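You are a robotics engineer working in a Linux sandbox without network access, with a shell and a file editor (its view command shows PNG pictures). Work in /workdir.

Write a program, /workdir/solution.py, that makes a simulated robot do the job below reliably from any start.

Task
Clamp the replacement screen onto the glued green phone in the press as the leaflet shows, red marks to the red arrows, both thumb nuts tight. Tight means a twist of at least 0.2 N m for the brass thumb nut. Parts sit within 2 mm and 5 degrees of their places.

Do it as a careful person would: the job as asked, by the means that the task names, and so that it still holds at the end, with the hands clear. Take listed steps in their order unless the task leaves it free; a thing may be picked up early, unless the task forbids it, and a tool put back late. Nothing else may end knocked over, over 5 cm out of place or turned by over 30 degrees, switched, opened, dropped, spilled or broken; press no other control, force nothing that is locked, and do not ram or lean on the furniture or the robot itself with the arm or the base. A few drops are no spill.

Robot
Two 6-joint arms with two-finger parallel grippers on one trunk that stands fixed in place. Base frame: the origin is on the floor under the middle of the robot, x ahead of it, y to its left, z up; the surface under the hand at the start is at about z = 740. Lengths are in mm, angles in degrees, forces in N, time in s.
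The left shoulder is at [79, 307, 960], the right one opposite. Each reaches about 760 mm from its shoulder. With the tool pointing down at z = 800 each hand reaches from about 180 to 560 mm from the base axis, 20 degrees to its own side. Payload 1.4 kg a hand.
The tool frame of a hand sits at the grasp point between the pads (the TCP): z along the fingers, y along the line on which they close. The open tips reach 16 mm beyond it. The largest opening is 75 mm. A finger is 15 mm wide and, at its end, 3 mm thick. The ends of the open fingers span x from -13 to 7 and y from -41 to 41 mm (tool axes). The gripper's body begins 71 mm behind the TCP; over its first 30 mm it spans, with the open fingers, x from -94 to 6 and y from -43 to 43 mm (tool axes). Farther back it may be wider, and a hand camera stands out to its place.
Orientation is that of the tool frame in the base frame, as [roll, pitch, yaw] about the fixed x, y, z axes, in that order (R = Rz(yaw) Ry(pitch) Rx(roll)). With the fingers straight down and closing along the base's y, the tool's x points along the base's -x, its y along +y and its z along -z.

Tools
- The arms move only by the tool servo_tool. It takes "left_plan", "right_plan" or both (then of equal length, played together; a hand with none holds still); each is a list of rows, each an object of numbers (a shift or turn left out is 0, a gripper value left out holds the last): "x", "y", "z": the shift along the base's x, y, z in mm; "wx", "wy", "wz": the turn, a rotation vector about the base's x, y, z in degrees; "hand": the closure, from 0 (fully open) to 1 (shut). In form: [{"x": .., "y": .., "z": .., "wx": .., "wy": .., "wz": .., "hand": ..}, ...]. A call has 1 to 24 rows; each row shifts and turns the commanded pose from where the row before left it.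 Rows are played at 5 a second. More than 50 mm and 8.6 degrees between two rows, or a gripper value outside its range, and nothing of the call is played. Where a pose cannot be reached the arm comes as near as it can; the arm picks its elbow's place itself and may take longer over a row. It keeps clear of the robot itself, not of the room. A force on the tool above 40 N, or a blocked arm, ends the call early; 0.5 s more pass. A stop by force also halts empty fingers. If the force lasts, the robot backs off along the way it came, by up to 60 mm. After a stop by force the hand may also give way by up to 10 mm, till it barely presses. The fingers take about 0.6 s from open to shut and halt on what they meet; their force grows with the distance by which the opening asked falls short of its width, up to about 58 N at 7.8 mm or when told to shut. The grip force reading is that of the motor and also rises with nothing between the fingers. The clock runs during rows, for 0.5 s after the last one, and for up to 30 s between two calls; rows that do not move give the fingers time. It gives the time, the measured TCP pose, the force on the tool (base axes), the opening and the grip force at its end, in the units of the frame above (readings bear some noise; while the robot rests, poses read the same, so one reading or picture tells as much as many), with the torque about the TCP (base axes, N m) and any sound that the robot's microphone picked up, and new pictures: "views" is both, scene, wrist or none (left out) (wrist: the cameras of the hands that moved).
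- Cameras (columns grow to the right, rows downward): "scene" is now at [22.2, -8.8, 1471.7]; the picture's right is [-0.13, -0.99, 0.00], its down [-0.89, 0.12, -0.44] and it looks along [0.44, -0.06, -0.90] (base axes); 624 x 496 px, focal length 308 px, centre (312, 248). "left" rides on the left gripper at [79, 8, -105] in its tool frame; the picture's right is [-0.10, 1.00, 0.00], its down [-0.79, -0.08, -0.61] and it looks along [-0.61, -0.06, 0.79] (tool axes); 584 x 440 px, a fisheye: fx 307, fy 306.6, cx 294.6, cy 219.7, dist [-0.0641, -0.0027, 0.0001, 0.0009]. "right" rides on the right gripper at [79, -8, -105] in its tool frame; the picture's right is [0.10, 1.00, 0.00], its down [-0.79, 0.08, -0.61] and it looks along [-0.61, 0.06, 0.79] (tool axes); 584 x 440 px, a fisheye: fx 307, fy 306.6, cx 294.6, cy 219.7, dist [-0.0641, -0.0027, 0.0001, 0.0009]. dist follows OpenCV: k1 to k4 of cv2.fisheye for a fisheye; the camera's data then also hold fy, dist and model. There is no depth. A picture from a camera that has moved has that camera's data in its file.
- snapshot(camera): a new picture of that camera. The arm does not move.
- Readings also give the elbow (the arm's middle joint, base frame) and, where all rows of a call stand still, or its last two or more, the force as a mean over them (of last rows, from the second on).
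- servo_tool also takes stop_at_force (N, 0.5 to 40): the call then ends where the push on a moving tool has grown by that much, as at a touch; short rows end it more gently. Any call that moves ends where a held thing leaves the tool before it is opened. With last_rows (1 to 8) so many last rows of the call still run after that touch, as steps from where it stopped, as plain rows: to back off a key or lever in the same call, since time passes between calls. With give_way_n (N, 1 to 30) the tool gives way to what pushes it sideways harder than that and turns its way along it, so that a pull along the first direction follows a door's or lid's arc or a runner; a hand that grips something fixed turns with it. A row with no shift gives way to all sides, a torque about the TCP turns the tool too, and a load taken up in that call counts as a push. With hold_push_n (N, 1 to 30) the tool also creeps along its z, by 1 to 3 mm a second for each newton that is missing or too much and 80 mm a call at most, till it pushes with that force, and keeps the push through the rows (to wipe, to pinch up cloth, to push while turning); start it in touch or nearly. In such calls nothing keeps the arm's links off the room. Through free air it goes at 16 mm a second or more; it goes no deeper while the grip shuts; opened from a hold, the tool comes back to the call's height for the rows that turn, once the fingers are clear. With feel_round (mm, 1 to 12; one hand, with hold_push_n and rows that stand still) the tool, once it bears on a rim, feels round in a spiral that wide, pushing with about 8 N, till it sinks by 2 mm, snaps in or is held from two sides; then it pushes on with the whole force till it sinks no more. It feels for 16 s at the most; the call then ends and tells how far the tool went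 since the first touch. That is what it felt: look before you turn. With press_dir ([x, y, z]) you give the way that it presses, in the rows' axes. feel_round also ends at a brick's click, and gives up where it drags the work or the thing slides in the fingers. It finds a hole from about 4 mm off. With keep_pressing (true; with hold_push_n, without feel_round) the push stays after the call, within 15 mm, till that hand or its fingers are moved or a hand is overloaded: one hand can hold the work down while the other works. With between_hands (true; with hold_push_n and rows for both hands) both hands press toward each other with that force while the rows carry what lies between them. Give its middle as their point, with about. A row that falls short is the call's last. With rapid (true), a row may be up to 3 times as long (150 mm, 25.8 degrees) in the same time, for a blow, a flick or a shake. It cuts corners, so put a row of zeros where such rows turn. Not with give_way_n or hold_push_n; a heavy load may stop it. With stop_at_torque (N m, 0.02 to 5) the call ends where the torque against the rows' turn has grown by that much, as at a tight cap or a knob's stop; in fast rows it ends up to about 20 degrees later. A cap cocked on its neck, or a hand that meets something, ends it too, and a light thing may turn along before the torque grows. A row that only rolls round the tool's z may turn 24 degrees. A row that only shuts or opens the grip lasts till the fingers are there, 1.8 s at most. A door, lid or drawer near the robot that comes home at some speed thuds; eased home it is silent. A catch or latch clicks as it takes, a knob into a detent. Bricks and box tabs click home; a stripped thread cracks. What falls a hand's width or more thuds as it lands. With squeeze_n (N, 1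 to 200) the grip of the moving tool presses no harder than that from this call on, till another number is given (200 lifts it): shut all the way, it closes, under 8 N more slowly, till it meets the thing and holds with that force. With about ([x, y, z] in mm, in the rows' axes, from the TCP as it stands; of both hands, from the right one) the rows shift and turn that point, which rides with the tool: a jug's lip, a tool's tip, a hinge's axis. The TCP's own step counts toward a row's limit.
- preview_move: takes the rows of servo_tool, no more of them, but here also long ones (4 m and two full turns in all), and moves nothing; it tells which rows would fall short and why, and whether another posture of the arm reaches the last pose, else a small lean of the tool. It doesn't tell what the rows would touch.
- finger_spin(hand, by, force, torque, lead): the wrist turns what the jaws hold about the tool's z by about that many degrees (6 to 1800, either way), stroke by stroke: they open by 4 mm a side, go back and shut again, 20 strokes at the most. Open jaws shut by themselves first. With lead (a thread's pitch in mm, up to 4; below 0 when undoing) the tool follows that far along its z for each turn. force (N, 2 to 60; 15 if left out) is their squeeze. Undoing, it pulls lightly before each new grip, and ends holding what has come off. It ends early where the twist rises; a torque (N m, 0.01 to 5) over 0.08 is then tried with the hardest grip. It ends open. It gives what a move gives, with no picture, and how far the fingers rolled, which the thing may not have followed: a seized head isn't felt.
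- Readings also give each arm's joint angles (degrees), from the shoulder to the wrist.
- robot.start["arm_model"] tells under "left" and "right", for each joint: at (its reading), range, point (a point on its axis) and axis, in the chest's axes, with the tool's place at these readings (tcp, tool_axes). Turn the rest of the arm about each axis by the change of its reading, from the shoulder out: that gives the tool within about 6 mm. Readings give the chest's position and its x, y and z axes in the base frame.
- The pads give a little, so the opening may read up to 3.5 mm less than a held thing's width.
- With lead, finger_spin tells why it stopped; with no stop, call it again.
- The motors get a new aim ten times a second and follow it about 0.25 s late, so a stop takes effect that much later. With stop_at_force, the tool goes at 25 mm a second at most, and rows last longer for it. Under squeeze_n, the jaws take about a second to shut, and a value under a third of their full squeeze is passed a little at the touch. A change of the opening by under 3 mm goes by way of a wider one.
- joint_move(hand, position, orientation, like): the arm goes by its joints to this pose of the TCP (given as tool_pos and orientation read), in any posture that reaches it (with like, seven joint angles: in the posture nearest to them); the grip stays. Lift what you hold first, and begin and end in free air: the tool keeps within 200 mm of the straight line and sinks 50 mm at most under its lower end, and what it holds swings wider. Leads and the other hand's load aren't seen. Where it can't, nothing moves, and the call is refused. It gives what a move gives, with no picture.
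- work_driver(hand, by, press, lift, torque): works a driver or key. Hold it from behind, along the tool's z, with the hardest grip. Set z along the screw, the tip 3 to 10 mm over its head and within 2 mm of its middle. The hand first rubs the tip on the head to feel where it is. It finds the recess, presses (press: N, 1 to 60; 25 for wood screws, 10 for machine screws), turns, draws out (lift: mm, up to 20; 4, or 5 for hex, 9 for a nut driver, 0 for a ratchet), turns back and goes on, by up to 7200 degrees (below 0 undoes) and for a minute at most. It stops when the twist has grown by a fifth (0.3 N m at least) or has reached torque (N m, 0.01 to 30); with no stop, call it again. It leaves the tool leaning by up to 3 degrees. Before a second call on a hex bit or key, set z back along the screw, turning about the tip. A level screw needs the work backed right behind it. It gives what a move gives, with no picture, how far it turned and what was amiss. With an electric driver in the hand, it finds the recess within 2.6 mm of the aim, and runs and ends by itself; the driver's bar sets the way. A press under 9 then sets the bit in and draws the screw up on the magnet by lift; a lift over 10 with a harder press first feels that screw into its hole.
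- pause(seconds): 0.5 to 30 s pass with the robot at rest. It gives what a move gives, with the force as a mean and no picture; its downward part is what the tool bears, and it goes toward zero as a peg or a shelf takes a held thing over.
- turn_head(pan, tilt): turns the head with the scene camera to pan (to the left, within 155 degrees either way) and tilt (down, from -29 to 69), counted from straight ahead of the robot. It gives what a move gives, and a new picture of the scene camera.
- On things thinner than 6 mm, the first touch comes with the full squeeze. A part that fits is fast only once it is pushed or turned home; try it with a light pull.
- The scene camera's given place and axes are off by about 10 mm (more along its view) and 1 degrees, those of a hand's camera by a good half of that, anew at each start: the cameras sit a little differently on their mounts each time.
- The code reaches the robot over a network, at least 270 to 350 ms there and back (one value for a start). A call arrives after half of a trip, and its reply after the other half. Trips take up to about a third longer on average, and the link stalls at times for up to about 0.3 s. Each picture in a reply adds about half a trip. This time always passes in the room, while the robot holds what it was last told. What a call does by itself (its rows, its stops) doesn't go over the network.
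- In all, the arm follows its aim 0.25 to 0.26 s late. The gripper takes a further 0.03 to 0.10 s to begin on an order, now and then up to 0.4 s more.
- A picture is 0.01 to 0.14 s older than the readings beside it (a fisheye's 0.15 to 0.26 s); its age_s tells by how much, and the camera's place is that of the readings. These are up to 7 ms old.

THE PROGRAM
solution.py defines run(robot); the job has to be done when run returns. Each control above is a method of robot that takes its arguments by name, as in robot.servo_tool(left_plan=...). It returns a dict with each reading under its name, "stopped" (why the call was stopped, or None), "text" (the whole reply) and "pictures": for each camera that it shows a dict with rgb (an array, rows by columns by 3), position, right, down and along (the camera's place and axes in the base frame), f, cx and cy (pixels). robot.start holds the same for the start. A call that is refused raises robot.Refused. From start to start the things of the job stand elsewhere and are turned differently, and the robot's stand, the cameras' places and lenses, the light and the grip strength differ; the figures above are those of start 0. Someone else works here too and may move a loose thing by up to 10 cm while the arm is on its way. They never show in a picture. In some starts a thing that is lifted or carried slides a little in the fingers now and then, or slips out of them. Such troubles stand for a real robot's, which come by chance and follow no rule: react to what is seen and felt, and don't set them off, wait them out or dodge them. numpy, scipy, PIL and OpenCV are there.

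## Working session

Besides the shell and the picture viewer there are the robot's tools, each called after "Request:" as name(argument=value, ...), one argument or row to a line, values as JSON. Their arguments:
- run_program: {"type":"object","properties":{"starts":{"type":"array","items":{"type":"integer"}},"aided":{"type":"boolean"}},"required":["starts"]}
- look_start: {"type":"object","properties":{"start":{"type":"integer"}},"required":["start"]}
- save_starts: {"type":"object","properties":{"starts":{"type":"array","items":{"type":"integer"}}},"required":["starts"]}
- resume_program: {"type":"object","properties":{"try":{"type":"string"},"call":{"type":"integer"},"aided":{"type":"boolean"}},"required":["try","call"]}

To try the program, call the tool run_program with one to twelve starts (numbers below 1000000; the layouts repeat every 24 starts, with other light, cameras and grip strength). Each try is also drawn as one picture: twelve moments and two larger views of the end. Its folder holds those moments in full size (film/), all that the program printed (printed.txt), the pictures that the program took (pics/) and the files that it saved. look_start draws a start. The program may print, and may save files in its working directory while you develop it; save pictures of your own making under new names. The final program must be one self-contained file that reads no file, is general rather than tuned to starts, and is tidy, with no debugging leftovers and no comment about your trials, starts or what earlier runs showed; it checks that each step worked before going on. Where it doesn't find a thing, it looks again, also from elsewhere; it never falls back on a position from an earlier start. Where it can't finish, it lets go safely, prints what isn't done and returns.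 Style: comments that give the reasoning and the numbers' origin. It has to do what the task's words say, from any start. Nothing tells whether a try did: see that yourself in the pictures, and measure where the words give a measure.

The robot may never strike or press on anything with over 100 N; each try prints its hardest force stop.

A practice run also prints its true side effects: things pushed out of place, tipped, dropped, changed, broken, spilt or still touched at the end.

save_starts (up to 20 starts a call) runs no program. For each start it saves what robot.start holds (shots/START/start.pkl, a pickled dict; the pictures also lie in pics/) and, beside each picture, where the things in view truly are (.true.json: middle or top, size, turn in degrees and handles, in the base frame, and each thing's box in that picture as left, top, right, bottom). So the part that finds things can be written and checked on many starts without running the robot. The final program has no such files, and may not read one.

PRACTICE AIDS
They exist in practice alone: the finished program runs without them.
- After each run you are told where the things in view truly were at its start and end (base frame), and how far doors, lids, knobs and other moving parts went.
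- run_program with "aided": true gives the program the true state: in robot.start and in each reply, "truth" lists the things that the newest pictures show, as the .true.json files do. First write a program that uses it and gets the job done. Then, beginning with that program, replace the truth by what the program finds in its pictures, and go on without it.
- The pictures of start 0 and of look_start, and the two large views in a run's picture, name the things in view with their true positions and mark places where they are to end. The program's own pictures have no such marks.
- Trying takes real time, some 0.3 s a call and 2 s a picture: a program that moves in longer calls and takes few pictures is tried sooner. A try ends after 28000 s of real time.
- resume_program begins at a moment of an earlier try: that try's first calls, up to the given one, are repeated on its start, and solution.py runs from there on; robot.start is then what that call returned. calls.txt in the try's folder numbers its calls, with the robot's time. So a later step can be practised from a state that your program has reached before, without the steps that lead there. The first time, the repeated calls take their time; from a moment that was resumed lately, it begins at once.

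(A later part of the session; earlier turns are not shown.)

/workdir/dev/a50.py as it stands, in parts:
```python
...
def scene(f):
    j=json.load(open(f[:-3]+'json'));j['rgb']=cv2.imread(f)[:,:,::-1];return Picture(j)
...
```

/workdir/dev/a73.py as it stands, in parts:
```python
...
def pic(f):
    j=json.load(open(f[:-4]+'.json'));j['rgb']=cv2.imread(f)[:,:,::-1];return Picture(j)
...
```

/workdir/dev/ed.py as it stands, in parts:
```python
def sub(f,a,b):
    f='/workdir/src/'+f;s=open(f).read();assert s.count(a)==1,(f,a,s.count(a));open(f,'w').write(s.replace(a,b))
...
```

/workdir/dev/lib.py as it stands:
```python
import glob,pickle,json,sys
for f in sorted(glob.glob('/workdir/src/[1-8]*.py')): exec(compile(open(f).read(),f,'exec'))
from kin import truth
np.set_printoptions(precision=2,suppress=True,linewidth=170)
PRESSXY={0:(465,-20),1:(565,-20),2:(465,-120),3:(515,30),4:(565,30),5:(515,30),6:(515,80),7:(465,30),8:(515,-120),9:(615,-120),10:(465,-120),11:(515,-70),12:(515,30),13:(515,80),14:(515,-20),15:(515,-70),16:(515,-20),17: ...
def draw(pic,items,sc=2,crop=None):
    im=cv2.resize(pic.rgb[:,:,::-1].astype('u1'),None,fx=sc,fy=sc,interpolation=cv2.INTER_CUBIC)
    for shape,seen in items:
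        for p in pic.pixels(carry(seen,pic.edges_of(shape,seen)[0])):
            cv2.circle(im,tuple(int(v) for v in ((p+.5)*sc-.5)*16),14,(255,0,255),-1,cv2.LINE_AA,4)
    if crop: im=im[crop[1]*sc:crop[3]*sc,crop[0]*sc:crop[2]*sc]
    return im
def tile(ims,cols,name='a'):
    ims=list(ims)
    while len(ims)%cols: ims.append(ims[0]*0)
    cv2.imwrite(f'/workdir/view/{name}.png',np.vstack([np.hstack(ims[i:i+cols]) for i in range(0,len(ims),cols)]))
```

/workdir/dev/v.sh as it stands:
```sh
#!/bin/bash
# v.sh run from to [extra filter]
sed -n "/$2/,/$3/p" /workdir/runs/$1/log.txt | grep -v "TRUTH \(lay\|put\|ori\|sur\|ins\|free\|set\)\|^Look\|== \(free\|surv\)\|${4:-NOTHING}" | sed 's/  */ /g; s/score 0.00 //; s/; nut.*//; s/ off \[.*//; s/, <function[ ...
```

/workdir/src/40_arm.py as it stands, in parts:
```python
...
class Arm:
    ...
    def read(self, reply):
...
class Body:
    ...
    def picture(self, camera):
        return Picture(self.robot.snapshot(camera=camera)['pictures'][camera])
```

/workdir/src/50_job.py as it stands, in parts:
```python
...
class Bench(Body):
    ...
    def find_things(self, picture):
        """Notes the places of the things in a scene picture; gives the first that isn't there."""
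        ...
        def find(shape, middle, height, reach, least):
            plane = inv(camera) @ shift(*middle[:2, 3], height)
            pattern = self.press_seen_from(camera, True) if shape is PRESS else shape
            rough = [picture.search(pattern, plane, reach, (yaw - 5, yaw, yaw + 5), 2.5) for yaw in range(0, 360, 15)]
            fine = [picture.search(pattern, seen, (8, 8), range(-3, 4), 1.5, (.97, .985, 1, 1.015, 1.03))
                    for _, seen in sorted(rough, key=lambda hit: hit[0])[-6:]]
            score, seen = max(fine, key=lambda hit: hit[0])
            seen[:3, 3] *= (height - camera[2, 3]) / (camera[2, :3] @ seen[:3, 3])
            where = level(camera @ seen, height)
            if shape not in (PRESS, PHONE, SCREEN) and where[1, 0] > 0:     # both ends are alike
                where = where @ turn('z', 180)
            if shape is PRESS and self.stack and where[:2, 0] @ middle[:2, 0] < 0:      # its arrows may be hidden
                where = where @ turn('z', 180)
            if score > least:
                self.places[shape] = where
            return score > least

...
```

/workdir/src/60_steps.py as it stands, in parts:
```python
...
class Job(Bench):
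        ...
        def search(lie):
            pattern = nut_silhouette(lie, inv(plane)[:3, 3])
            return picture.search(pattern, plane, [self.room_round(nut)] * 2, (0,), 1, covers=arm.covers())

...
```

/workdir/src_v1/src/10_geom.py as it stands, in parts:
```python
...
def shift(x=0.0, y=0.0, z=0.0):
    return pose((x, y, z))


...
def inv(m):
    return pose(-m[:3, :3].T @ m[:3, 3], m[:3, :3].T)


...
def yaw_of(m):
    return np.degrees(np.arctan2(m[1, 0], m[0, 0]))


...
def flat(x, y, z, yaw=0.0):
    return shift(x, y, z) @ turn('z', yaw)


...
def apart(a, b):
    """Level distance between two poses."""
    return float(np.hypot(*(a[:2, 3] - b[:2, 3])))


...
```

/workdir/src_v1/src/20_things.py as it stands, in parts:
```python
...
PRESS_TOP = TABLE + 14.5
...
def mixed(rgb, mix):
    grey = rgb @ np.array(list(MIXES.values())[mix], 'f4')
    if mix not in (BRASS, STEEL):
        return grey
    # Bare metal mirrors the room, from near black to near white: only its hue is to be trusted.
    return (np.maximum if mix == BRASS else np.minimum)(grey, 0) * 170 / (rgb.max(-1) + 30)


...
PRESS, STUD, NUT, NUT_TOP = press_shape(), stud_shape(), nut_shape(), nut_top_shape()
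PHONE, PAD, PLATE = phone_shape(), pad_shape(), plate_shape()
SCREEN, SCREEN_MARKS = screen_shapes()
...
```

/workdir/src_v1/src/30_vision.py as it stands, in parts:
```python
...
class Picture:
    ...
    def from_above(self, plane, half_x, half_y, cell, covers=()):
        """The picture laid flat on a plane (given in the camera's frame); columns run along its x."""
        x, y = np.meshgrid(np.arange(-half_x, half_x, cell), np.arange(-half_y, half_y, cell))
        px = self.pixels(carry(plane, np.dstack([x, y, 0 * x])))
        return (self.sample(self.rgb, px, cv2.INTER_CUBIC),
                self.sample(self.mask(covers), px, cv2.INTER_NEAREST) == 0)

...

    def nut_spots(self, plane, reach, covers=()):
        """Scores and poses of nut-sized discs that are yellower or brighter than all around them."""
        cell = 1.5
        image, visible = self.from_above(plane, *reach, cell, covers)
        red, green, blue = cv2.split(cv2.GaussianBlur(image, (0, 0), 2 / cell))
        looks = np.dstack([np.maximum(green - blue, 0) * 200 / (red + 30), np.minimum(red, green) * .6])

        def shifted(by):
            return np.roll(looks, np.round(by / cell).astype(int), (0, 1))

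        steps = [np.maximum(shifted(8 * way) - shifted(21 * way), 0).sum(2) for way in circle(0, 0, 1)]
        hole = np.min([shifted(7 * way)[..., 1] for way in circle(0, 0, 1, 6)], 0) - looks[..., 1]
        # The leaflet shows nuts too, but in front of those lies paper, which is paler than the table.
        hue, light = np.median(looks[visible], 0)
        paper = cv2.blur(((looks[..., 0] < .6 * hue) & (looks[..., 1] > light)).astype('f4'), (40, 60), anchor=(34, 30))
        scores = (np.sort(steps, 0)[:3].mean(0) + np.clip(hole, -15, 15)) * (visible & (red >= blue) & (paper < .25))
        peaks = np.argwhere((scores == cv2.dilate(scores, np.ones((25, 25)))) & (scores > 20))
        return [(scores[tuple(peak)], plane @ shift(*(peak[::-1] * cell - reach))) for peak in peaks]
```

```bash
cd /workdir && bash dev/v.sh 071_start118 "DROP pad" "END" "press share\|nudge\|TRUTH \(pick\|place\)" | head -40; echo; bash dev/v.sh 071_start136 "DROP pad" "END" "press share\|nudge\|TRUTH \(place\)\|== \(lay\|orient\)\|board" | sed 's/phone.*; pad/pad/' | head -70
```

```text
DROP pad [-34. 69.7]
TROUBLE call 194 drop194 | work lay _place place_part misfit look _play
== orient [] call 195 t 389.2
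 see#198 l press share 0.79 hits 156 at [468.21 -3.89 750.97 0.28 0.25 -87.31] vs guess [-2.48 -4.52 -3.53 0.02 0.34 0.69]
 see#198 l press share 0.78 hits 155 at [473.01 -6.46 754.1 0.24 0.04 -87.19] vs guess [ 0.26 0.19 -0.4 0.14 0.18 0.03]
 see#199 r press share 0.68 hits 134 at [465.1 -0.94 753.96 -0.04 0.87 -87.14] vs guess [-5.65 -7.44 -0.54 -0.57 0.55 0.01]
 see#199 r press share 0.68 hits 134 at [472.8 -6.22 754.57 -0.05 0.34 -87. ] vs guess [ 0.01 -0.02 0.07 -0.25 0.19 -0.03]
== lay ['pad'] call 199 t 401.7
== pick_part ['right', 'pad'.grip at 0x7fe18e77b380>] call 202 t 410.8
== put_back ['right', 'pad'] call 202 t 410.8
 see#204 r black board share 0.92 hits 112 at [ 490.42 -390.19 746.2 -0.08 -0.16 -75.81] vs guess [ 5.97 -7.85 0.2 0.03 -0.16 -0.81]
== pick_part ['right', 'pad'.grip at 0x7fe18e77b2e0>] call 204 t 420.5
 see#206 r pad share 0.48 hits 44 at [ 233.89 -614.32 763.48 10.31 8.7 -85.48] vs guess [ 48.58 -21.97 4.48 3.25 11.87 -16.77]
TROUBLE call 206 the pad is not where it was expected | work lay put_back pick_part see_part see
== orient [] call 207 t 428.7
 see#210 l press share 0.77 hits 156 at [473.73 -7.36 755.37 0.28 -0.16 -87.25] vs guess [-2.88 -0.44 0.87 0.28 0.07 -0.25]
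 see#210 l press share 0.76 hits 154 at [474.19 -10.04 754.75 0.2 -0.04 -87.24] vs guess [-0.17 -0.12 0.25 0.16 0.1 -0. ]
 see#211 r press share 0.71 hits 136 at [472.69 -6.38 755.46 -0.08 0.24 -86.97] vs guess [-3.9 -1.43 0.96 -0.2 0.11 0.27]
 see#211 r press share 0.71 hits 135 at [474.22 -10.36 754.73 -0.04 0.15 -87.02] vs guess [ 0.14 -0.1 0.23 -0.12 0.08 0.01]
== lay ['pad'] call 211 t 441.4
== pick_part ['right', 'pad'.grip at 0x7fe18e7799e0>] call 214 t 450.5
 see#216 r pad share 0.45 hits 40 at [ 247.19 -274.44 775.64 2.8 4.11 -89.04] vs guess [-2.06 22.19 16.64 -0.83 4.41 0.91]
TROUBLE call 216 the pad is not where it was expected | work lay pick_part see_part see
== orient [] call 217 t 460.9
 see#220 l press share 0.77 hits 158 at [473.93 -9.61 753.69 0.15 0.03 -87.13] vs guess [ 5.61 3.82 -0.81 0.08 0.11 -0.13]
 see#220 l press share 0.76 hits 154 at [470.02 -4.51 754.06 0.19 -0.12 -87.15] vs guess [ 0.31 0.19 -0.44 0.2 0.04 0. ]
 see#221 r press share 0.67 hits 138 at [474.46 -10.08 754.73 -0.12 0.11 -87.08] vs guess [ 6.09 4.34 0.23 -0.15 0. 0.04]
 see#221 r press share 0.66 hits 138 at [469.78 -4.25 754.57 -0.09 0.1 -87.17] vs guess [ 0.04 -0.03 0.07 -0.12 0.01 0.01]
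== lay ['pad'] call 221 t 473.5
== pick_part ['right', 'pad'.grip at 0x7fe18e7799e0>] call 224 t 482.4
== put_back ['right', 'pad'] call 224 t 482.4
 see#226 r black board share 1.00 hits 114 at [ 487.72 -388.88 746.07 -0.07 -0.28 -76.02] vs guess [ 8.74 -6.85 0.07 0.11 -0.25 -0.02]
== pick_part ['right', 'pad'.grip at 0x7fe18e779800>] call 226 t 492.6
 see#228 r pad share 0.26 hits 26 at [ 225.76 -539.58 760.86 -0.49 -0.09 -60.51] vs guess [-24.71 -5.76 1.86 -0.33 -0.33 9.49]
TROUBLE call 228 the pad is not where it was expected | work lay put_back pick_part see_part see
== orient [] call 229 t 500.6
 see#232 l press share 0.79 hits 159 at [469.96 -4.83 755.19 0.09 -0.15 -87.21] vs guess [-2.02 -2.76 0.69 0.15 -0.05 -0.21]
 see#232 l press share 0.79 hits 159 at [472.61 -6.53 754.88 0.09 -0. -87.17] vs guess [-0.18 -0.19 0.38 0.06 0.06 0.02]
 see#233 r press share 0.64 hits 133 at [469.28 -5.49 754.79 -0.34 -0.12 -87.26] vs guess [-1.39 -3.47 0.29 -0.15 -0.29 -0.08]
 see#233 r press share 0.63 hits 132 at [473.13 -6.12 753.76 0.12 -0.06 -87.28] vs guess [-0.57 0.34 -0.74 0.12 0.04 0.05]

DROP pad [-34.2 75.4]
TROUBLE call 249 drop249 | work lay _place place_part misfit look _play
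 see#253 l press share 0.78 hits 157 at [462.68 20.22 752.03 0.25 -0.27 -87.11] vs guess [-0.65 0.27 -2.47 0.33 -0.02 0.89]
 see#253 l press share 0.77 hits 156 at [462.64 19.32 754.12 0.16 -0.2 -86.98] vs guess [ 0.25 0.19 -0.38 0.23 -0.03 0.02]
 see#254 r press share 0.69 hits 139 at [462.8 20.95 755.17 0.02 -0.2 -87. ] vs guess [-1.37 0.43 0.67 0.14 -0.12 -0.08]
 see#254 r press share 0.69 hits 138 at [462.3 19.37 754.79 -0.17 -0.03 -87.03] vs guess [ 0.18 -0.14 0.29 -0.09 -0.13 -0.02]
== pick_part ['right', 'pad'.grip at 0x7fd57d9d39c0>] call 257 t 545.0
 TRUTH pick_part pad 472,-83,779 -101 t53; plate 567,-285,757 -94 t0
== put_back ['right', 'pad'] call 257 t 545.0
== pick_part ['right', 'pad'.grip at 0x7fd57dba79c0>] call 259 t 553.1
 see#261 r pad share 0.32 hits 28 at [ 238.96 -612.73 759.06 0.41 3.03 -87.44] vs guess [ 31.64 -1.8 0.06 -1.23 2.5 -19.45]
 TRUTH pick_part pad 472,-83,779 -101 t53; plate 567,-285,757 -94 t0
TROUBLE call 261 the pad is not where it was expected | work lay put_back pick_part see_part see
 see#265 l press share 0.78 hits 154 at [463.04 19.55 754.6 0.27 -0.56 -86.96] vs guess [ 0.03 0.6 0.1 0.53 -0.2 1.04]
 see#265 l press share 0.77 hits 154 at [462.42 19.58 754.55 0.12 -0.3 -86.81] vs guess [-0.03 -0.01 0.05 0.27 -0.12 0.01]
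 see#266 r press share 0.66 hits 132 at [461.14 18.4 754.73 -0.35 0.01 -87.07] vs guess [ 1.08 -1.36 0.23 -0.24 -0.21 -0.32]
 see#266 r press share 0.66 hits 132 at [462.35 19.45 754.67 -0.09 -0.08 -87.26] vs guess [ 0.1 -0.09 0.17 -0.01 -0.11 0. ]
== pick_part ['right', 'pad'.grip at 0x7fd57dba7600>] call 269 t 583.7
 TRUTH pick_part pad 472,-83,779 -101 t53; plate 567,-285,757 -94 t0
== put_back ['right', 'pad'] call 269 t 583.7
== pick_part ['right', 'pad'.grip at 0x7fd57dba7920>] call 271 t 588.5
 see#273 r pad share 0.65 hits 71 at [ 654.48 -195.4 735.54 2.27 -23.28 -89.63] vs guess [ 13.31 11.52 -23.46 16.02 -13.65 -2.71]
 see#275 r pad share 0.67 hits 73 at [ 652.59 -206.32 737.19 -0.22 -20.49 -90.17] vs guess [11.07 -1.57 -0.46 -3.38 0.17 0.09]
 see#277 r pad share 0.66 hits 72 at [ 652.83 -212.83 739.36 4.67 -17.42 -91.21] vs guess [ 6.81 0.66 0.53 0.94 4.93 -1.53]
 settle in 3 calls, to call 280 [-0.41 0.43 -1.01 -0.1 0.2 -0.07]
 settle in 13 calls, to call 293 [-0.9 -0.45 11.47 0.49 -1.03 0.01]
 settle in 4 calls, to call 297 [ 1.63 0.09 11.1 0.62 -1.58 0.06]
shut pad 45.9 [46.06 4.16 7.02] blocked
 TRUTH pick_part pad 472,-83,779 -101 t53; plate 569,-285,757 -94 t0
TROUBLE call 298 the fingers shut to 46 mm, not on the pad | work lay put_back pick_part grasp
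 see#303 l press share 0.80 hits 165 at [463.61 18.6 753.67 0.11 -0.48 -86.82] vs guess [ 1.08 3.63 -0.83 0.38 -0.24 1.18]
 see#303 l press share 0.79 hits 162 at [460.15 19.25 754.07 0.08 -0.24 -86.76] vs guess [ 0.32 0.2 -0.43 0.2 -0.11 0.03]
 see#304 r press share 0.69 hits 145 at [463.13 20.91 755.43 0.27 0.18 -87.15] vs guess [-1.17 3.27 0.93 0.07 0.29 -0.42]
 see#304 r press share 0.69 hits 144 at [459.76 19.41 754.88 0.04 0.08 -87.41] vs guess [ 0.14 -0.18 0.38 -0.03 0.08 -0.03]
== pick_part ['right', 'pad'.grip at 0x7fd57dba7600>] call 307 t 667.5
 TRUTH pick_part pad 472,-83,779 -101 t53; plate 569,-285,757 -94 t0
== put_back ['right', 'pad'] call 307 t 667.5
== pick_part ['right', 'pad'.grip at 0x7fd57db85da0>] call 309 t 677.1
 see#311 r pad share 0.38 hits 31 at [ 242.21 -604.85 752.41 -3.17 2.52 -89.69] vs guess [ 27.47 3.46 -6.59 -3.66 0.19 -18.72]
 TRUTH pick_part pad 472,-83,779 -101 t53; plate 569,-285,757 -94 t0
TROUBLE call 311 the pad is not where it was expected | work lay put_back pick_part see_part see
 see#315 l press share 0.76 hits 153 at [458.41 20.26 755.6 0.06 0.58 -86.49] vs guess [-0.76 -3.01 1.1 -0.33 0.41 2.51]
 see#315 l press share 0.75 hits 153 at [461.16 19.84 755.03 0.17 0.26 -86.68] vs guess [-0.3 -0.26 0.53 -0.05 0.28 -0.02]
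 see#316 r press share 0.65 hits 136 at [459.38 17.77 754.62 -0.56 -0.11 -87.59] vs guess [ 1.67 -2.16 0.12 -0.3 -0.42 -0.86]
 see#316 r press share 0.64 hits 134 at [461.46 19.65 754.42 -0.18 -0.15 -87.58] vs guess [-0.09 0.02 -0.08 -0.03 -0.22 0.02]
== pick_part ['right', 'pad'.grip at 0x7fd57db85bc0>] call 319 t 708.1
 TRUTH pick_part pad 472,-83,779 -101 t53; plate 569,-285,757 -94 t0
== put_back ['right', 'pad'] call 319 t 708.1
== pick_part ['right', 'pad'.grip at 0x7fd57db84f40>] call 321 t 717.1
 see#323 r pad share 0.28 hits 26 at [ 222.54 -611.74 774.15 10.12 8.48 -84.54] vs guess [ 23.89 -17.74 15.15 3.34 11.6 -16.82]
 TRUTH pick_part pad 472,-83,779 -101 t53; plate 569,-285,757 -94 t0
TROUBLE call 323 the pad is not where it was expected | work lay put_back pick_part see_part see
 see#327 l press share 0.78 hits 157 at [462.24 19.69 753.59 0.11 -0.31 -86.9 ] vs guess [-0.16 -0.69 -0.91 0.27 -0.13 1.1 ]
 see#327 l press share 0.76 hits 156 at [463.11 19.35 754.18 -0.01 -0.1 -86.86] vs guess [ 0.22 0.16 -0.32 0.06 -0.07 0.02]
 see#328 r press share 0.70 hits 139 at [462.48 20.86 753.91 0.27 0.2 -87.49] vs guess [-1.33 -0.38 -0.59 0.06 0.3 -0.63]
 see#328 r press share 0.70 hits 139 at [463.09 19.77 754.2 0.08 0.12 -87.74] vs guess [-0.2 0.16 -0.3 -0.02 0.13 -0.04]
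== pick_part ['right', 'pad'.grip at 0x7fd57db84f40>] call 331 t 747.9
 TRUTH pick_part pad 472,-83,779 -101 t53; plate 569,-285,757 -94 t0
== put_back ['right', 'pad'] call 331 t 747.9
== pick_part ['right', 'pad'.grip at 0x7fd57db85bc0>] call 333 t 753.2
 see#335 r pad share 0.63 hits 67 at [ 653.95 -210.16 734.03 -14.21 -9.89 -93.37] vs guess [ 0.16 9.95 -24.97 -2.73 -15.2 -3.97]
 see#337 r pad share 0.66 hits 72 at [ 653.83 -201. 735.09 -10.12 -6.39 -93.24] vs guess [-8.54 -0.85 3.4 0.27 4.77 0.52]
 see#339 r pad share 0.63 hits 69 at [ 652.21 -212.53 739.19 -8.4 -3.36 -93.26] vs guess [12.16 -1.01 1.88 -0.9 2.97 0.24]
 settle in 7 calls, to call 346 [ 5.96 -0.13 2.25 0.25 -1.94 -0. ]
 settle in 13 calls, to call 359 [ 7.14 1.76 12.24 0.25 -2.98 -0.34]
 settle in 4 calls, to call 363 [ 5.54 1.66 11.13 0.24 -2.6 -0.35]
shut pad 44.9 [44.71 3.67 3.83] blocked
 TRUTH pick_part pad 472,-83,779 -101 t53; plate 569,-285,757 -94 t0
TROUBLE call 364 the fingers shut to 45 mm, not on the pad | work lay put_back pick_part grasp
 see#369 l press share 0.75 hits 153 at [462.22 19.73 754.96 0. -0.1 -86.86] vs guess [-0.07 2.78 0.46 0.07 -0.06 1.14]
```

```bash
cd /workdir && for r in 118 136; do ls runs/071_start$r/pics/*scene.png | tail -3; done; python - <<'E'
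import glob,cv2,numpy as np
ims=[]
for r in (118,136):
    fs=sorted(glob.glob(f'/workdir/runs/071_start{r}/pics/*.png'),key=lambda f:int(f.split('/')[-1].split('_')[0]))
    k=[i for i,f in enumerate(fs) if 'scene' in f][-2]
    row=[cv2.resize(cv2.imread(f),(624,496)) for f in fs[k:k+3]];print(fs[k:k+3])
    ims.append(np.hstack(row))
cv2.imwrite('/workdir/view/t.png',np.vstack(ims))
E
```

```text
runs/071_start118/pics/255_scene.png
runs/071_start118/pics/268_scene.png
runs/071_start118/pics/281_scene.png
runs/071_start136/pics/369_scene.png
runs/071_start136/pics/413_scene.png
runs/071_start136/pics/425_scene.png
['/workdir/runs/071_start118/pics/268_scene.png', '/workdir/runs/071_start118/pics/270_left.png', '/workdir/runs/071_start118/pics/271_right.png']
['/workdir/runs/071_start136/pics/413_scene.png', '/workdir/runs/071_start136/pics/415_left.png', '/workdir/runs/071_start136/pics/416_right.png']
```

View /workdir/view/t.png

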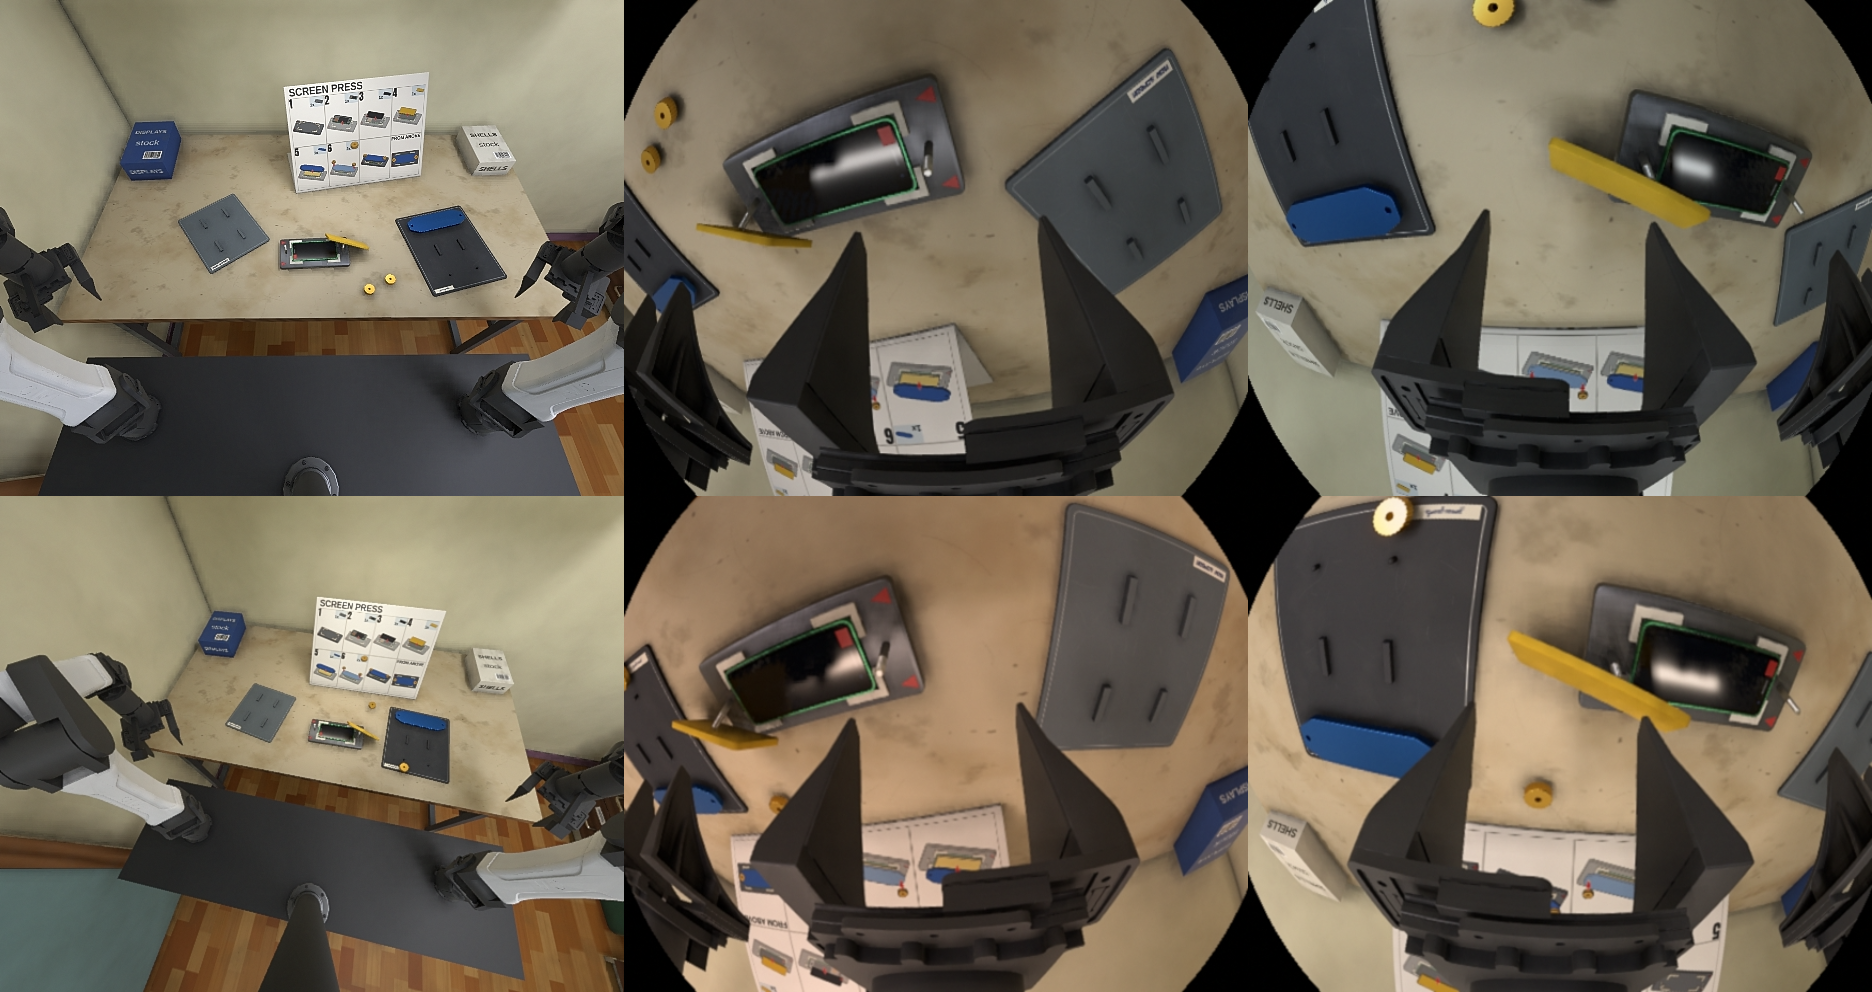

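```bash
cd /workdir && cat > dev/a78.py <<'E'
import glob,re
n=0;runs=set()
for f in sorted(glob.glob('/workdir/runs/0[4-7]*/log.txt')):
    T=open(f).read().split('\n');n+=1
    for i,l in enumerate(T):
        m=re.match(r'TROUBLE call (\d+) a move ended early \(stopped in row (\d+)',l)
        if m and 'place_part' in l or m and 'put_back' in l:
            part=[re.search(r"'(phone|screen|pad|plate)'",x) for x in T[:i] if x.startswith('== pick_part')][-1][1]
            nx=[x for x in T[i:i+30] if 'TRUTH' in x and part in x]
            b=[x for x in T[i:i+40] if 'TRUTH' in x and 'base' in x]
            if not nx or not b: continue
            p=re.search(part+r' (\S+) (\S+) t(\d+)',nx[min(1,len(nx)-1)]);q=re.search(r'base (\S+)',b[0])
            d=[int(u)-int(v) for u,v in zip(p[1].split(','),q[1].split(','))]
            print(f.split('/')[3],'row',m[2],part,d,'tilt',p[3],'put_back' in l)
print(n)
E
python dev/a78.py
```

```text
041_start1 row 13 pad [111, -317, -9] tilt 0 False
041_start38 row 2 screen [0, 0, -5] tilt 0 False
041_start8 row 20 phone [57, 57, -12] tilt 21 False
041_start8 row 13 plate [113, -387, -8] tilt 0 False
046_start22 row 19 screen [61, 159, -18] tilt 9 False
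046_start53 row 15 phone [42, 254, -10] tilt 8 False
046_start53 row 5 phone [2, -2, -5] tilt 2 False
046_start53 row 11 phone [3, -7, -4] tilt 3 True
046_start53 row 13 plate [87, -166, -10] tilt 7 False
046_start54 row 13 pad [83, -248, -9] tilt 0 True
047_start50 row 11 phone [20, 223, -8] tilt 0 False
047_start50 row 4 screen [0, 0, -5] tilt 0 False
047_start50 row 4 screen [0, 0, -5] tilt 0 True
047_start58 row 17 screen [40, 133, -10] tilt 1 False
047_start59 row 24 plate [83, -63, -21] tilt 0 False
047_start60 row 12 plate [71, -257, -8] tilt 0 False
049_start50 row 9 pad [-1, 6, 0] tilt 0 False
049_start58 row 10 phone [-3, -6, -3] tilt 0 False
049_start58 row 11 screen [137, 221, -11] tilt 0 False
049_start58 row 24 screen [-58, 30, -13] tilt 23 False
049_start64 row 5 screen [0, 0, -5] tilt 0 False
049_start66 row 9 pad [-3, 1, 0] tilt 0 False
049_start66 row 11 pad [42, -62, -6] tilt 29 True
049_start66 row 24 pad [0, -41, 17] tilt 18 False
049_start67 row 5 phone [-18, -9, -3] tilt 6 False
049_start67 row 2 phone [0, 0, -7] tilt 0 False
052_start58 row 5 screen [-55, 30, -13] tilt 25 True
053_start59 row 11 pad [5, 10, 0] tilt 0 False
054_start73 row 20 screen [84, 176, -20] tilt 3 False
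054_start73 row 8 screen [83, 176, -20] tilt 3 False
054_start75 row 19 screen [64, 131, -24] tilt 0 False
054_start75 row 18 screen [102, 311, -11] tilt 0 True
054_start75 row 14 plate [100, -235, -8] tilt 0 False
054_start76 row 11 pad [2, -3, 0] tilt 0 True
054_start76 row 4 plate [-66, -6, -13] tilt 17 False
054_start76 row 16 pad [17, -135, 6] tilt 22 False
054_start76 row 13 pad [19, -184, -15] tilt 6 False
056_start84 row 24 plate [-55, -29, -10] tilt 25 False
056_start84 row 18 pad [17, -183, -7] tilt 13 True
056_start86 row 10 screen [60, 271, -11] tilt 0 False
056_start88 row 17 plate [85, -213, -11] tilt 7 False
057_start101 row 18 phone [23, 186, -15] tilt 6 False
057_start101 row 9 screen [114, 233, -11] tilt 0 False
057_start101 row 6 plate [-54, -3, -7] tilt 32 False
057_start101 row 24 pad [23, -233, -9] tilt 0 True
057_start99 row 8 phone [79, 306, -9] tilt 9 False
057_start99 row 16 plate [71, -134, -17] tilt 3 False
058_start111 row 5 phone [-24, -12, -3] tilt 0 False
058_start114 row 9 phone [12, 251, -8] tilt 0 False
058_start114 row 15 phone [5, 124, -9] tilt 6 False
058_start114 row 13 screen [60, 238, -13] tilt 11 False
065_start142 row 24 pad [13, -97, 14] tilt 141 False
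066_start142 row 11 pad [37, -85, -4] tilt 166 True
066_start142 row 20 plate [108, -207, -17] tilt 3 False
067_start101 row 18 screen [23, 139, -13] tilt 4 False
067_start101 row 6 pad [-17, 5, 0] tilt 0 False
067_start101 row 11 pad [-18, 3, 0] tilt 0 True
067_start101 row 15 pad [26, -121, -8] tilt 7 False
067_start101 row 1 plate [-47, -12, -6] tilt 34 True
067_start101 row 20 plate [109, -185, -8] tilt 0 True
067_start114 row 10 phone [-17, 0, -4] tilt 6 False
067_start12 row 8 screen [-26, 10, -3] tilt 0 True
067_start12 row 19 plate [34, -172, -8] tilt 1 True
067_start12 row 13 plate [-91, -37, -21] tilt 0 True
067_start12 row 11 pad [-10, -186, -11] tilt 6 False
067_start73 row 23 phone [-29, 49, -3] tilt 0 False
067_start73 row 19 screen [45, 187, -19] tilt 4 False
067_start73 row 14 pad [62, -75, -13] tilt 21 True
067_start73 row 16 plate [87, -335, -8] tilt 0 True
067_start73 row 14 pad [32, -14, -2] tilt 17 True
067_start73 row 12 plate [47, -332, -8] tilt 0 False
067_start73 row 17 pad [19, -211, -16] tilt 0 False
067_start73 row 8 pad [1, 1, 0] tilt 0 False
071_start15 row 2 screen [0, 12, -4] tilt 1 True
071_start2 row 20 pad [14, -324, -10] tilt 6 True
071_start2 row 12 pad [4, 7, 0] tilt 0 False
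071_start22 row 15 plate [90, -276, -13] tilt 5 False
071_start58 row 12 plate [134, -342, -8] tilt 0 False
071_start58 row 13 plate [-109, -45, -21] tilt 0 True
071_start73 row 2 phone [-5, 4, -4] tilt 2 False
071_start73 row 21 screen [39, 135, -15] tilt 8 False
071_start73 row 12 pad [118, -327, -9] tilt 0 False
071_start73 row 13 plate [97, -330, -8] tilt 0 False
071_start73 row 12 plate [95, -330, -8] tilt 0 False
071_start75 row 12 pad [48, -246, -11] tilt 6 False
071_start75 row 11 plate [-99, 3, -21] tilt 0 True
149
```

```bash
cd /workdir && cat dev/ed.py && python - <<'E'
exec(open('dev/ed.py').read())
V='/workdir/src/30_vision.py'
sub(V,'''    def nut_spots(self''','''    def streak(self, plane, reach, mix):
        """The pose of a patch of strong colour that is about as long as a part, if there is one."""
        cell = 2
        image, _ = self.from_above(plane, *reach, cell)
        strong = (mixed(image, mix) > .5 * image.max(-1) + 10).astype('u1')
        for patch in cv2.findContours(strong, cv2.RETR_EXTERNAL, cv2.CHAIN_APPROX_SIMPLE)[0]:
            middle, sides, yaw = cv2.minAreaRect(patch * cell)
            if min(sides) < 80 < max(sides) < 200:
                return plane @ flat(*np.subtract(middle, reach), 0, yaw + 90 * np.argmax(sides))

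    def nut_spots(self''')
sub(J,'''            score, seen = max(fine, key=lambda hit: hit[0])
''','''            score, seen = max(fine, key=lambda hit: hit[0])
            if shape in (PAD, PLATE): print('score', shape.name, round(score, 2), (camera @ seen)[:2, 3])  #DEV
            if shape in (PAD, PLATE) and score < .7:        # propped on a stud, it may show only its edge
                streak = picture.streak(inv(camera) @ self.places[PRESS], (220, 130), shape.mix[0])
                if streak is not None and apart(camera @ streak, camera @ seen) > 50:
                    score, seen = 1, streak
''')
E
cat > dev/a79.py <<'E'
import sys;sys.path.insert(0,'/workdir/dev')
from a73 import *
class Arm0:
    def __init__(s,y): s.foot=shift(60,y,960)
for r,k in [('071_start118',-2),('071_start118',-1),('071_start136',-1),('071_start136',-2),('071_start136',-3),('067_start75',-1),('067_start20',-1),('065_start142',-1),('071_start81',-1),('071_start15',-2),('071_start15',0),('071_start2',0),('071_start22',4)]:
    fs=sorted(glob.glob(f'/workdir/runs/{r}/pics/*scene.png'),key=lambda f:int(f.split('/')[-1].split('_')[0]))
    j=Job.__new__(Job);j.stack={};j.places={};j.on_stud={};j.doubted=[];j.arms=[Arm0(300),Arm0(-300)]
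    print(r,k);m=j.find_things(pic(fs[k]));print('   ',m and m.name,[(s.name,j.places[s][:2,3].round(),round(yaw_of(j.places[s]))) for s in (PAD,PLATE) if s in j.places])
E
python dev/a79.py
```

```text
def sub(f,a,b):
    f='/workdir/src/'+f;s=open(f).read();assert s.count(a)==1,(f,a,s.count(a));open(f,'w').write(s.replace(a,b))
A,J,S='40_arm.py','50_job.py','60_steps.py'
071_start118 -2
    grey board [('pad', array([ 236., -562.]), -68), ('plate', array([ 578., -362.]), -75)]
071_start118 -1
    grey board [('pad', array([ 217., -440.]), -66), ('plate', array([ 578., -362.]), -75)]
071_start136 -1
    phone []
071_start136 -2
    phone []
071_start136 -3
    phone []
067_start75 -1
    phone []
067_start20 -1
    phone []
065_start142 -1
    None [('pad', array([ 465., -142.]), -74), ('plate', array([525., -28.]), -87)]
071_start81 -1
    phone []
071_start15 -2
    phone []
071_start15 0
    None [('pad', array([ 230., -589.]), -86), ('plate', array([518., 516.]), -170)]
071_start2 0
    None [('pad', array([ 416., -439.]), -98), ('plate', array([ 503., -463.]), -99)]
071_start22 4
    black board [('pad', array([ 470., -182.]), -75), ('plate', array([ 550., -384.]), -76)]Traceback (most recent call last):
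  File "<stdin>", line 3, in <module>
  File "<string>", line 2, in sub
FileNotFoundError: [Errno 2] No such file or directory: '/workdir/src//workdir/src/30_vision.py'
```

```bash
cd /workdir && python - <<'E'
exec(open('dev/ed.py').read())
V='30_vision.py'
sub(V,'''    def nut_spots(self''','''    def streak(self, plane, reach, mix):
        """The pose of a patch of strong colour that is about as long as a part, if there is one."""
        cell = 2
        image, _ = self.from_above(plane, *reach, cell)
        strong = (mixed(image, mix) > .5 * image.max(-1) + 10).astype('u1')
        for patch in cv2.findContours(strong, cv2.RETR_EXTERNAL, cv2.CHAIN_APPROX_SIMPLE)[0]:
            middle, sides, yaw = cv2.minAreaRect(patch * cell)
            if min(sides) < 80 < max(sides) < 200:
                return plane @ flat(*np.subtract(middle, reach), 0, yaw + 90 * np.argmax(sides))

    def nut_spots(self''')
sub(J,'''            score, seen = max(fine, key=lambda hit: hit[0])
''','''            score, seen = max(fine, key=lambda hit: hit[0])
            if shape in (PAD, PLATE): print('score', shape.name, round(score, 2), (camera @ seen)[:2, 3])  #DEV
            if shape in (PAD, PLATE) and score < .7:        # propped on a stud, it may show only its edge
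                streak = picture.streak(inv(camera) @ self.places[PRESS], (220, 130), shape.mix[0])
                if streak is not None and apart(camera @ streak, camera @ seen) > 50:
                    score, seen = 1, streak
''')
E
cat > dev/a79.py <<'E'
import sys;sys.path.insert(0,'/workdir/dev')
from a73 import *
class Arm0:
    def __init__(s,y): s.foot=shift(60,y,960)
for r,k in [('071_start118',-2),('071_start118',-1),('071_start136',-1),('071_start136',-2),('071_start136',-3),('067_start75',-1),('067_start20',-1),('065_start142',-1),('071_start81',-1),('071_start15',-2),('071_start15',1),('071_start2',1),('071_start22',4)]:
    fs=sorted(glob.glob(f'/workdir/runs/{r}/pics/*scene.png'),key=lambda f:int(f.split('/')[-1].split('_')[0]))
    j=Job.__new__(Job);j.stack={PHONE:shift(z=7),SCREEN:shift(z=7.5)} if k!=1 else {};j.places={PRESS:flat(480,0,PRESS_TOP,-90),PHONE:shift(520,280)};j.on_stud={};j.doubted=[];j.arms=[Arm0(300),Arm0(-300)]
    print(r,k);m=j.find_things(pic(fs[k]));print('   ',m and m.name,[(s.name,j.places[s][:2,3].round(),round(yaw_of(j.places[s]))) for s in (PAD,PLATE) if s in j.places])
E
python dev/a79.py
```

```text
071_start118 -2
score pad 0.47 [ 241.9  -578.97]
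score plate 0.97 [ 585.82 -368.02]
    black board [('pad', array([503., -94.]), -108), ('plate', array([ 578., -362.]), -75)]
071_start118 -1
score pad 0.47 [ 223.1  -453.58]
score plate 0.97 [ 585.82 -368.02]
    black board [('pad', array([503., -94.]), -108), ('plate', array([ 578., -362.]), -75)]
071_start136 -1
score pad 0.54 [ 222.63 -563.17]
score plate 0.93 [ 567.85 -265.66]
    black board [('pad', array([ 229., -581.]), -70), ('plate', array([ 576., -270.]), -94)]
071_start136 -2
score pad 0.55 [ 223.13 -562.12]
score plate 0.94 [ 575.87 -271.36]
    black board [('pad', array([ 229., -579.]), -71), ('plate', array([ 576., -271.]), -94)]
071_start136 -3
score pad 0.51 [ 653.28 -212.94]
score plate 0.93 [ 570.46 -268.6 ]
    None [('pad', array([492., -67.]), -108), ('plate', array([ 579., -272.]), -95)]
067_start75 -1
score pad 0.98 [487.63  -1.49]
score plate 0.96 [405.13 -13.51]
    black board [('pad', array([488.,  -1.]), -84), ('plate', array([405., -14.]), -93)]
067_start20 -1
score pad 0.96 [479.22  43.16]
score plate 0.97 [421.62  39.18]
    black board [('pad', array([466.,  41.]), -85), ('plate', array([410.,  38.]), -87)]
065_start142 -1
score pad 0.9 [ 478.32 -146.38]
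score plate 0.97 [532.47 -27.66]
    None [('pad', array([ 465., -142.]), -74), ('plate', array([525., -28.]), -87)]
071_start81 -1
score pad 0.98 [477.5 -60. ]
score plate 0.63 [416.7 -61.1]
    black board [('pad', array([478., -60.]), -97), ('plate', array([423., -62.]), -92)]
071_start15 -2
score pad 0.98 [456.91  -5.88]
score plate 0.98 [359.76  -4.63]
    None [('pad', array([444.,  -6.]), -79), ('plate', array([350.,  -5.]), -86)]
071_start15 1
score pad 0.99 [ 548.02 -376.29]
score plate 0.95 [ 635.65 -377.32]
    None [('pad', array([ 532., -365.]), -90), ('plate', array([ 617., -366.]), -90)]
071_start2 1
score pad 0.98 [ 411.79 -433.5 ]
score plate 0.96 [ 504.74 -456.48]
    None [('pad', array([ 418., -440.]), -100), ('plate', array([ 505., -456.]), -100)]
071_start22 4
score pad 0.98 [ 483.58 -188.15]
score plate 0.96 [ 549.61 -383.55]
    black board [('pad', array([ 470., -182.]), -75), ('plate', array([ 550., -384.]), -76)]
```

```bash
cd /workdir && cat > dev/a80.py <<'E'
import sys;sys.path.insert(0,'/workdir/dev')
from a73 import *
ims=[]
for r,k in [('071_start118',-2),('071_start136',-1),('071_start136',-2),('071_start136',-3)]:
    fs=sorted(glob.glob(f'/workdir/runs/{r}/pics/*scene.png'),key=lambda f:int(f.split('/')[-1].split('_')[0]))
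    p=pic(fs[k]);im,_=p.from_above(inv(p.camera)@flat(470,0,PRESS_TOP,-90),220,130,2)
    h=(mixed(im,PAD.mix[0])-10)/im.max(-1)
    for x in (im[...,::-1],np.dstack([h>.3,h>.4,h>.5])*255.): ims.append(cv2.resize(np.clip(x,0,255).astype('u1'),None,fx=2,fy=2,interpolation=0))
tile(ims,4,'t')
E
python dev/a80.py; for r in 2 75; do grep -B8 "TROUBLE.*black board" runs/071_start$r/log.txt | sed 's/  */ /g; s/score 0.00 //; s/ off \[.*//' | cut -c1-330; done
```

```text
 see#443 r press share 0.90 hits 177 at [413.26 -60.56 756.57 0.53 0.21 -75.42] vs guess [-2.53 2.12 2.07 0.27 0.46 0.07]
 see#443 r pad share 1.00 hits 96 at [415.19 -57.47 768.4 -0.19 0.11 -75.56] vs guess [-5.28 4.72 0.54 -0.16 -0.2 -0. ]
RESULT pad [-5.28 4.72 0.54 -0.16 -0.2 -0. ]
 TRUTH inspect phone 398,-68,758 -77 t0; screen 398,-67,760 -77 t0; pad 402,-61,765 -77 t0; plate 485,-459,757 -101 t0; nut 307,-488,753 63 t0; nut 585,-456,747 -159 t0; base 398,-68,765 -77 t0; grey 495,155,746 -79 t0; black 403,-443,747 -101 t0
== put_back ['right', 'pad'] call 446 t 923.9
 see#449 r black board share 0.51 hits 63 at [ 415.56 -443.95 745. 0.05 -0.06 -100.36] vs guess [ 5.95 -4.4 -1. 0.07 0. 0.64]
 TRUTH put_back phone 398,-68,758 -77 t0; screen 398,-67,760 -77 t0; pad 402,-61,765 -77 t0; plate 485,-459,757 -101 t0; nut 307,-488,753 63 t0; nut 585,-456,747 -159 t0; black 403,-443,747 -101 t0; base 398,-68,765 -77 t0; grey 495,155,746 -79 t0
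 TRUTH lay phone 398,-68,758 -77 t0; screen 398,-67,760 -77 t0; pad 402,-61,765 -77 t0; plate 485,-459,757 -101 t0; nut 307,-488,753 63 t0; nut 585,-456,747 -159 t0; black 403,-443,747 -101 t0; base 398,-68,765 -77 t0; grey 495,155,746 -79 t0
TROUBLE call 449 the black board is not where it was expected | work lay put_back see_board see
 TRUTH inspect phone 460,1,758 -90 t0; screen 460,1,760 -90 t0; pad 460,1,765 -90 t0; plate 388,10,744 -90 t0; nut 327,9,747 137 t0; nut 655,-24,747 -43 t0; base 461,2,765 -90 t0; black 493,-300,747 -78 t0; grey 523,306,746 -71 t0
== pick_part ['right', 'plate', <function Job.lay.<locals>.grip at 0x7fcf069c31a0>] call 561 t 1134.5
 see#563 r plate share 0.92 hits 132 at [392.58 -1.09 747.65 -0.93 1.81 -90.47] vs guess [ -0.41 5.08 -13.35 -1.74 0.56 -0.48]
 TRUTH pick_part phone 460,1,758 -90 t0; screen 460,1,760 -90 t0; pad 460,1,765 -90 t0; plate 388,10,744 -90 t0; nut 327,9,747 137 t0; nut 655,-24,747 -43 t0; base 461,2,765 -90 t0; black 493,-300,747 -78 t0; grey 523,306,746 -71 t0
== put_back ['right', 'plate'] call 563 t 1136.5
 see#565 r black board share 0.54 hits 58 at [ 495.99 -314.98 745.49 0.56 -0.15 -79.48] vs guess [-2.24 0.74 -0.51 0.49 0.22 0.22]
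 TRUTH put_back phone 460,1,758 -90 t0; screen 460,1,760 -90 t0; pad 460,1,765 -90 t0; plate 388,10,744 -90 t0; nut 327,9,747 137 t0; nut 655,-24,747 -43 t0; black 493,-300,747 -78 t0; base 461,2,765 -90 t0; grey 523,306,746 -71 t0
 TRUTH lay phone 460,1,758 -90 t0; screen 460,1,760 -90 t0; pad 460,1,765 -90 t0; plate 388,10,744 -90 t0; nut 327,9,747 137 t0; nut 655,-24,747 -43 t0; black 493,-300,747 -78 t0; base 461,2,765 -90 t0; grey 523,306,746 -71 t0
TROUBLE call 565 the black board is not where it was expected | work lay put_back see_board see
```

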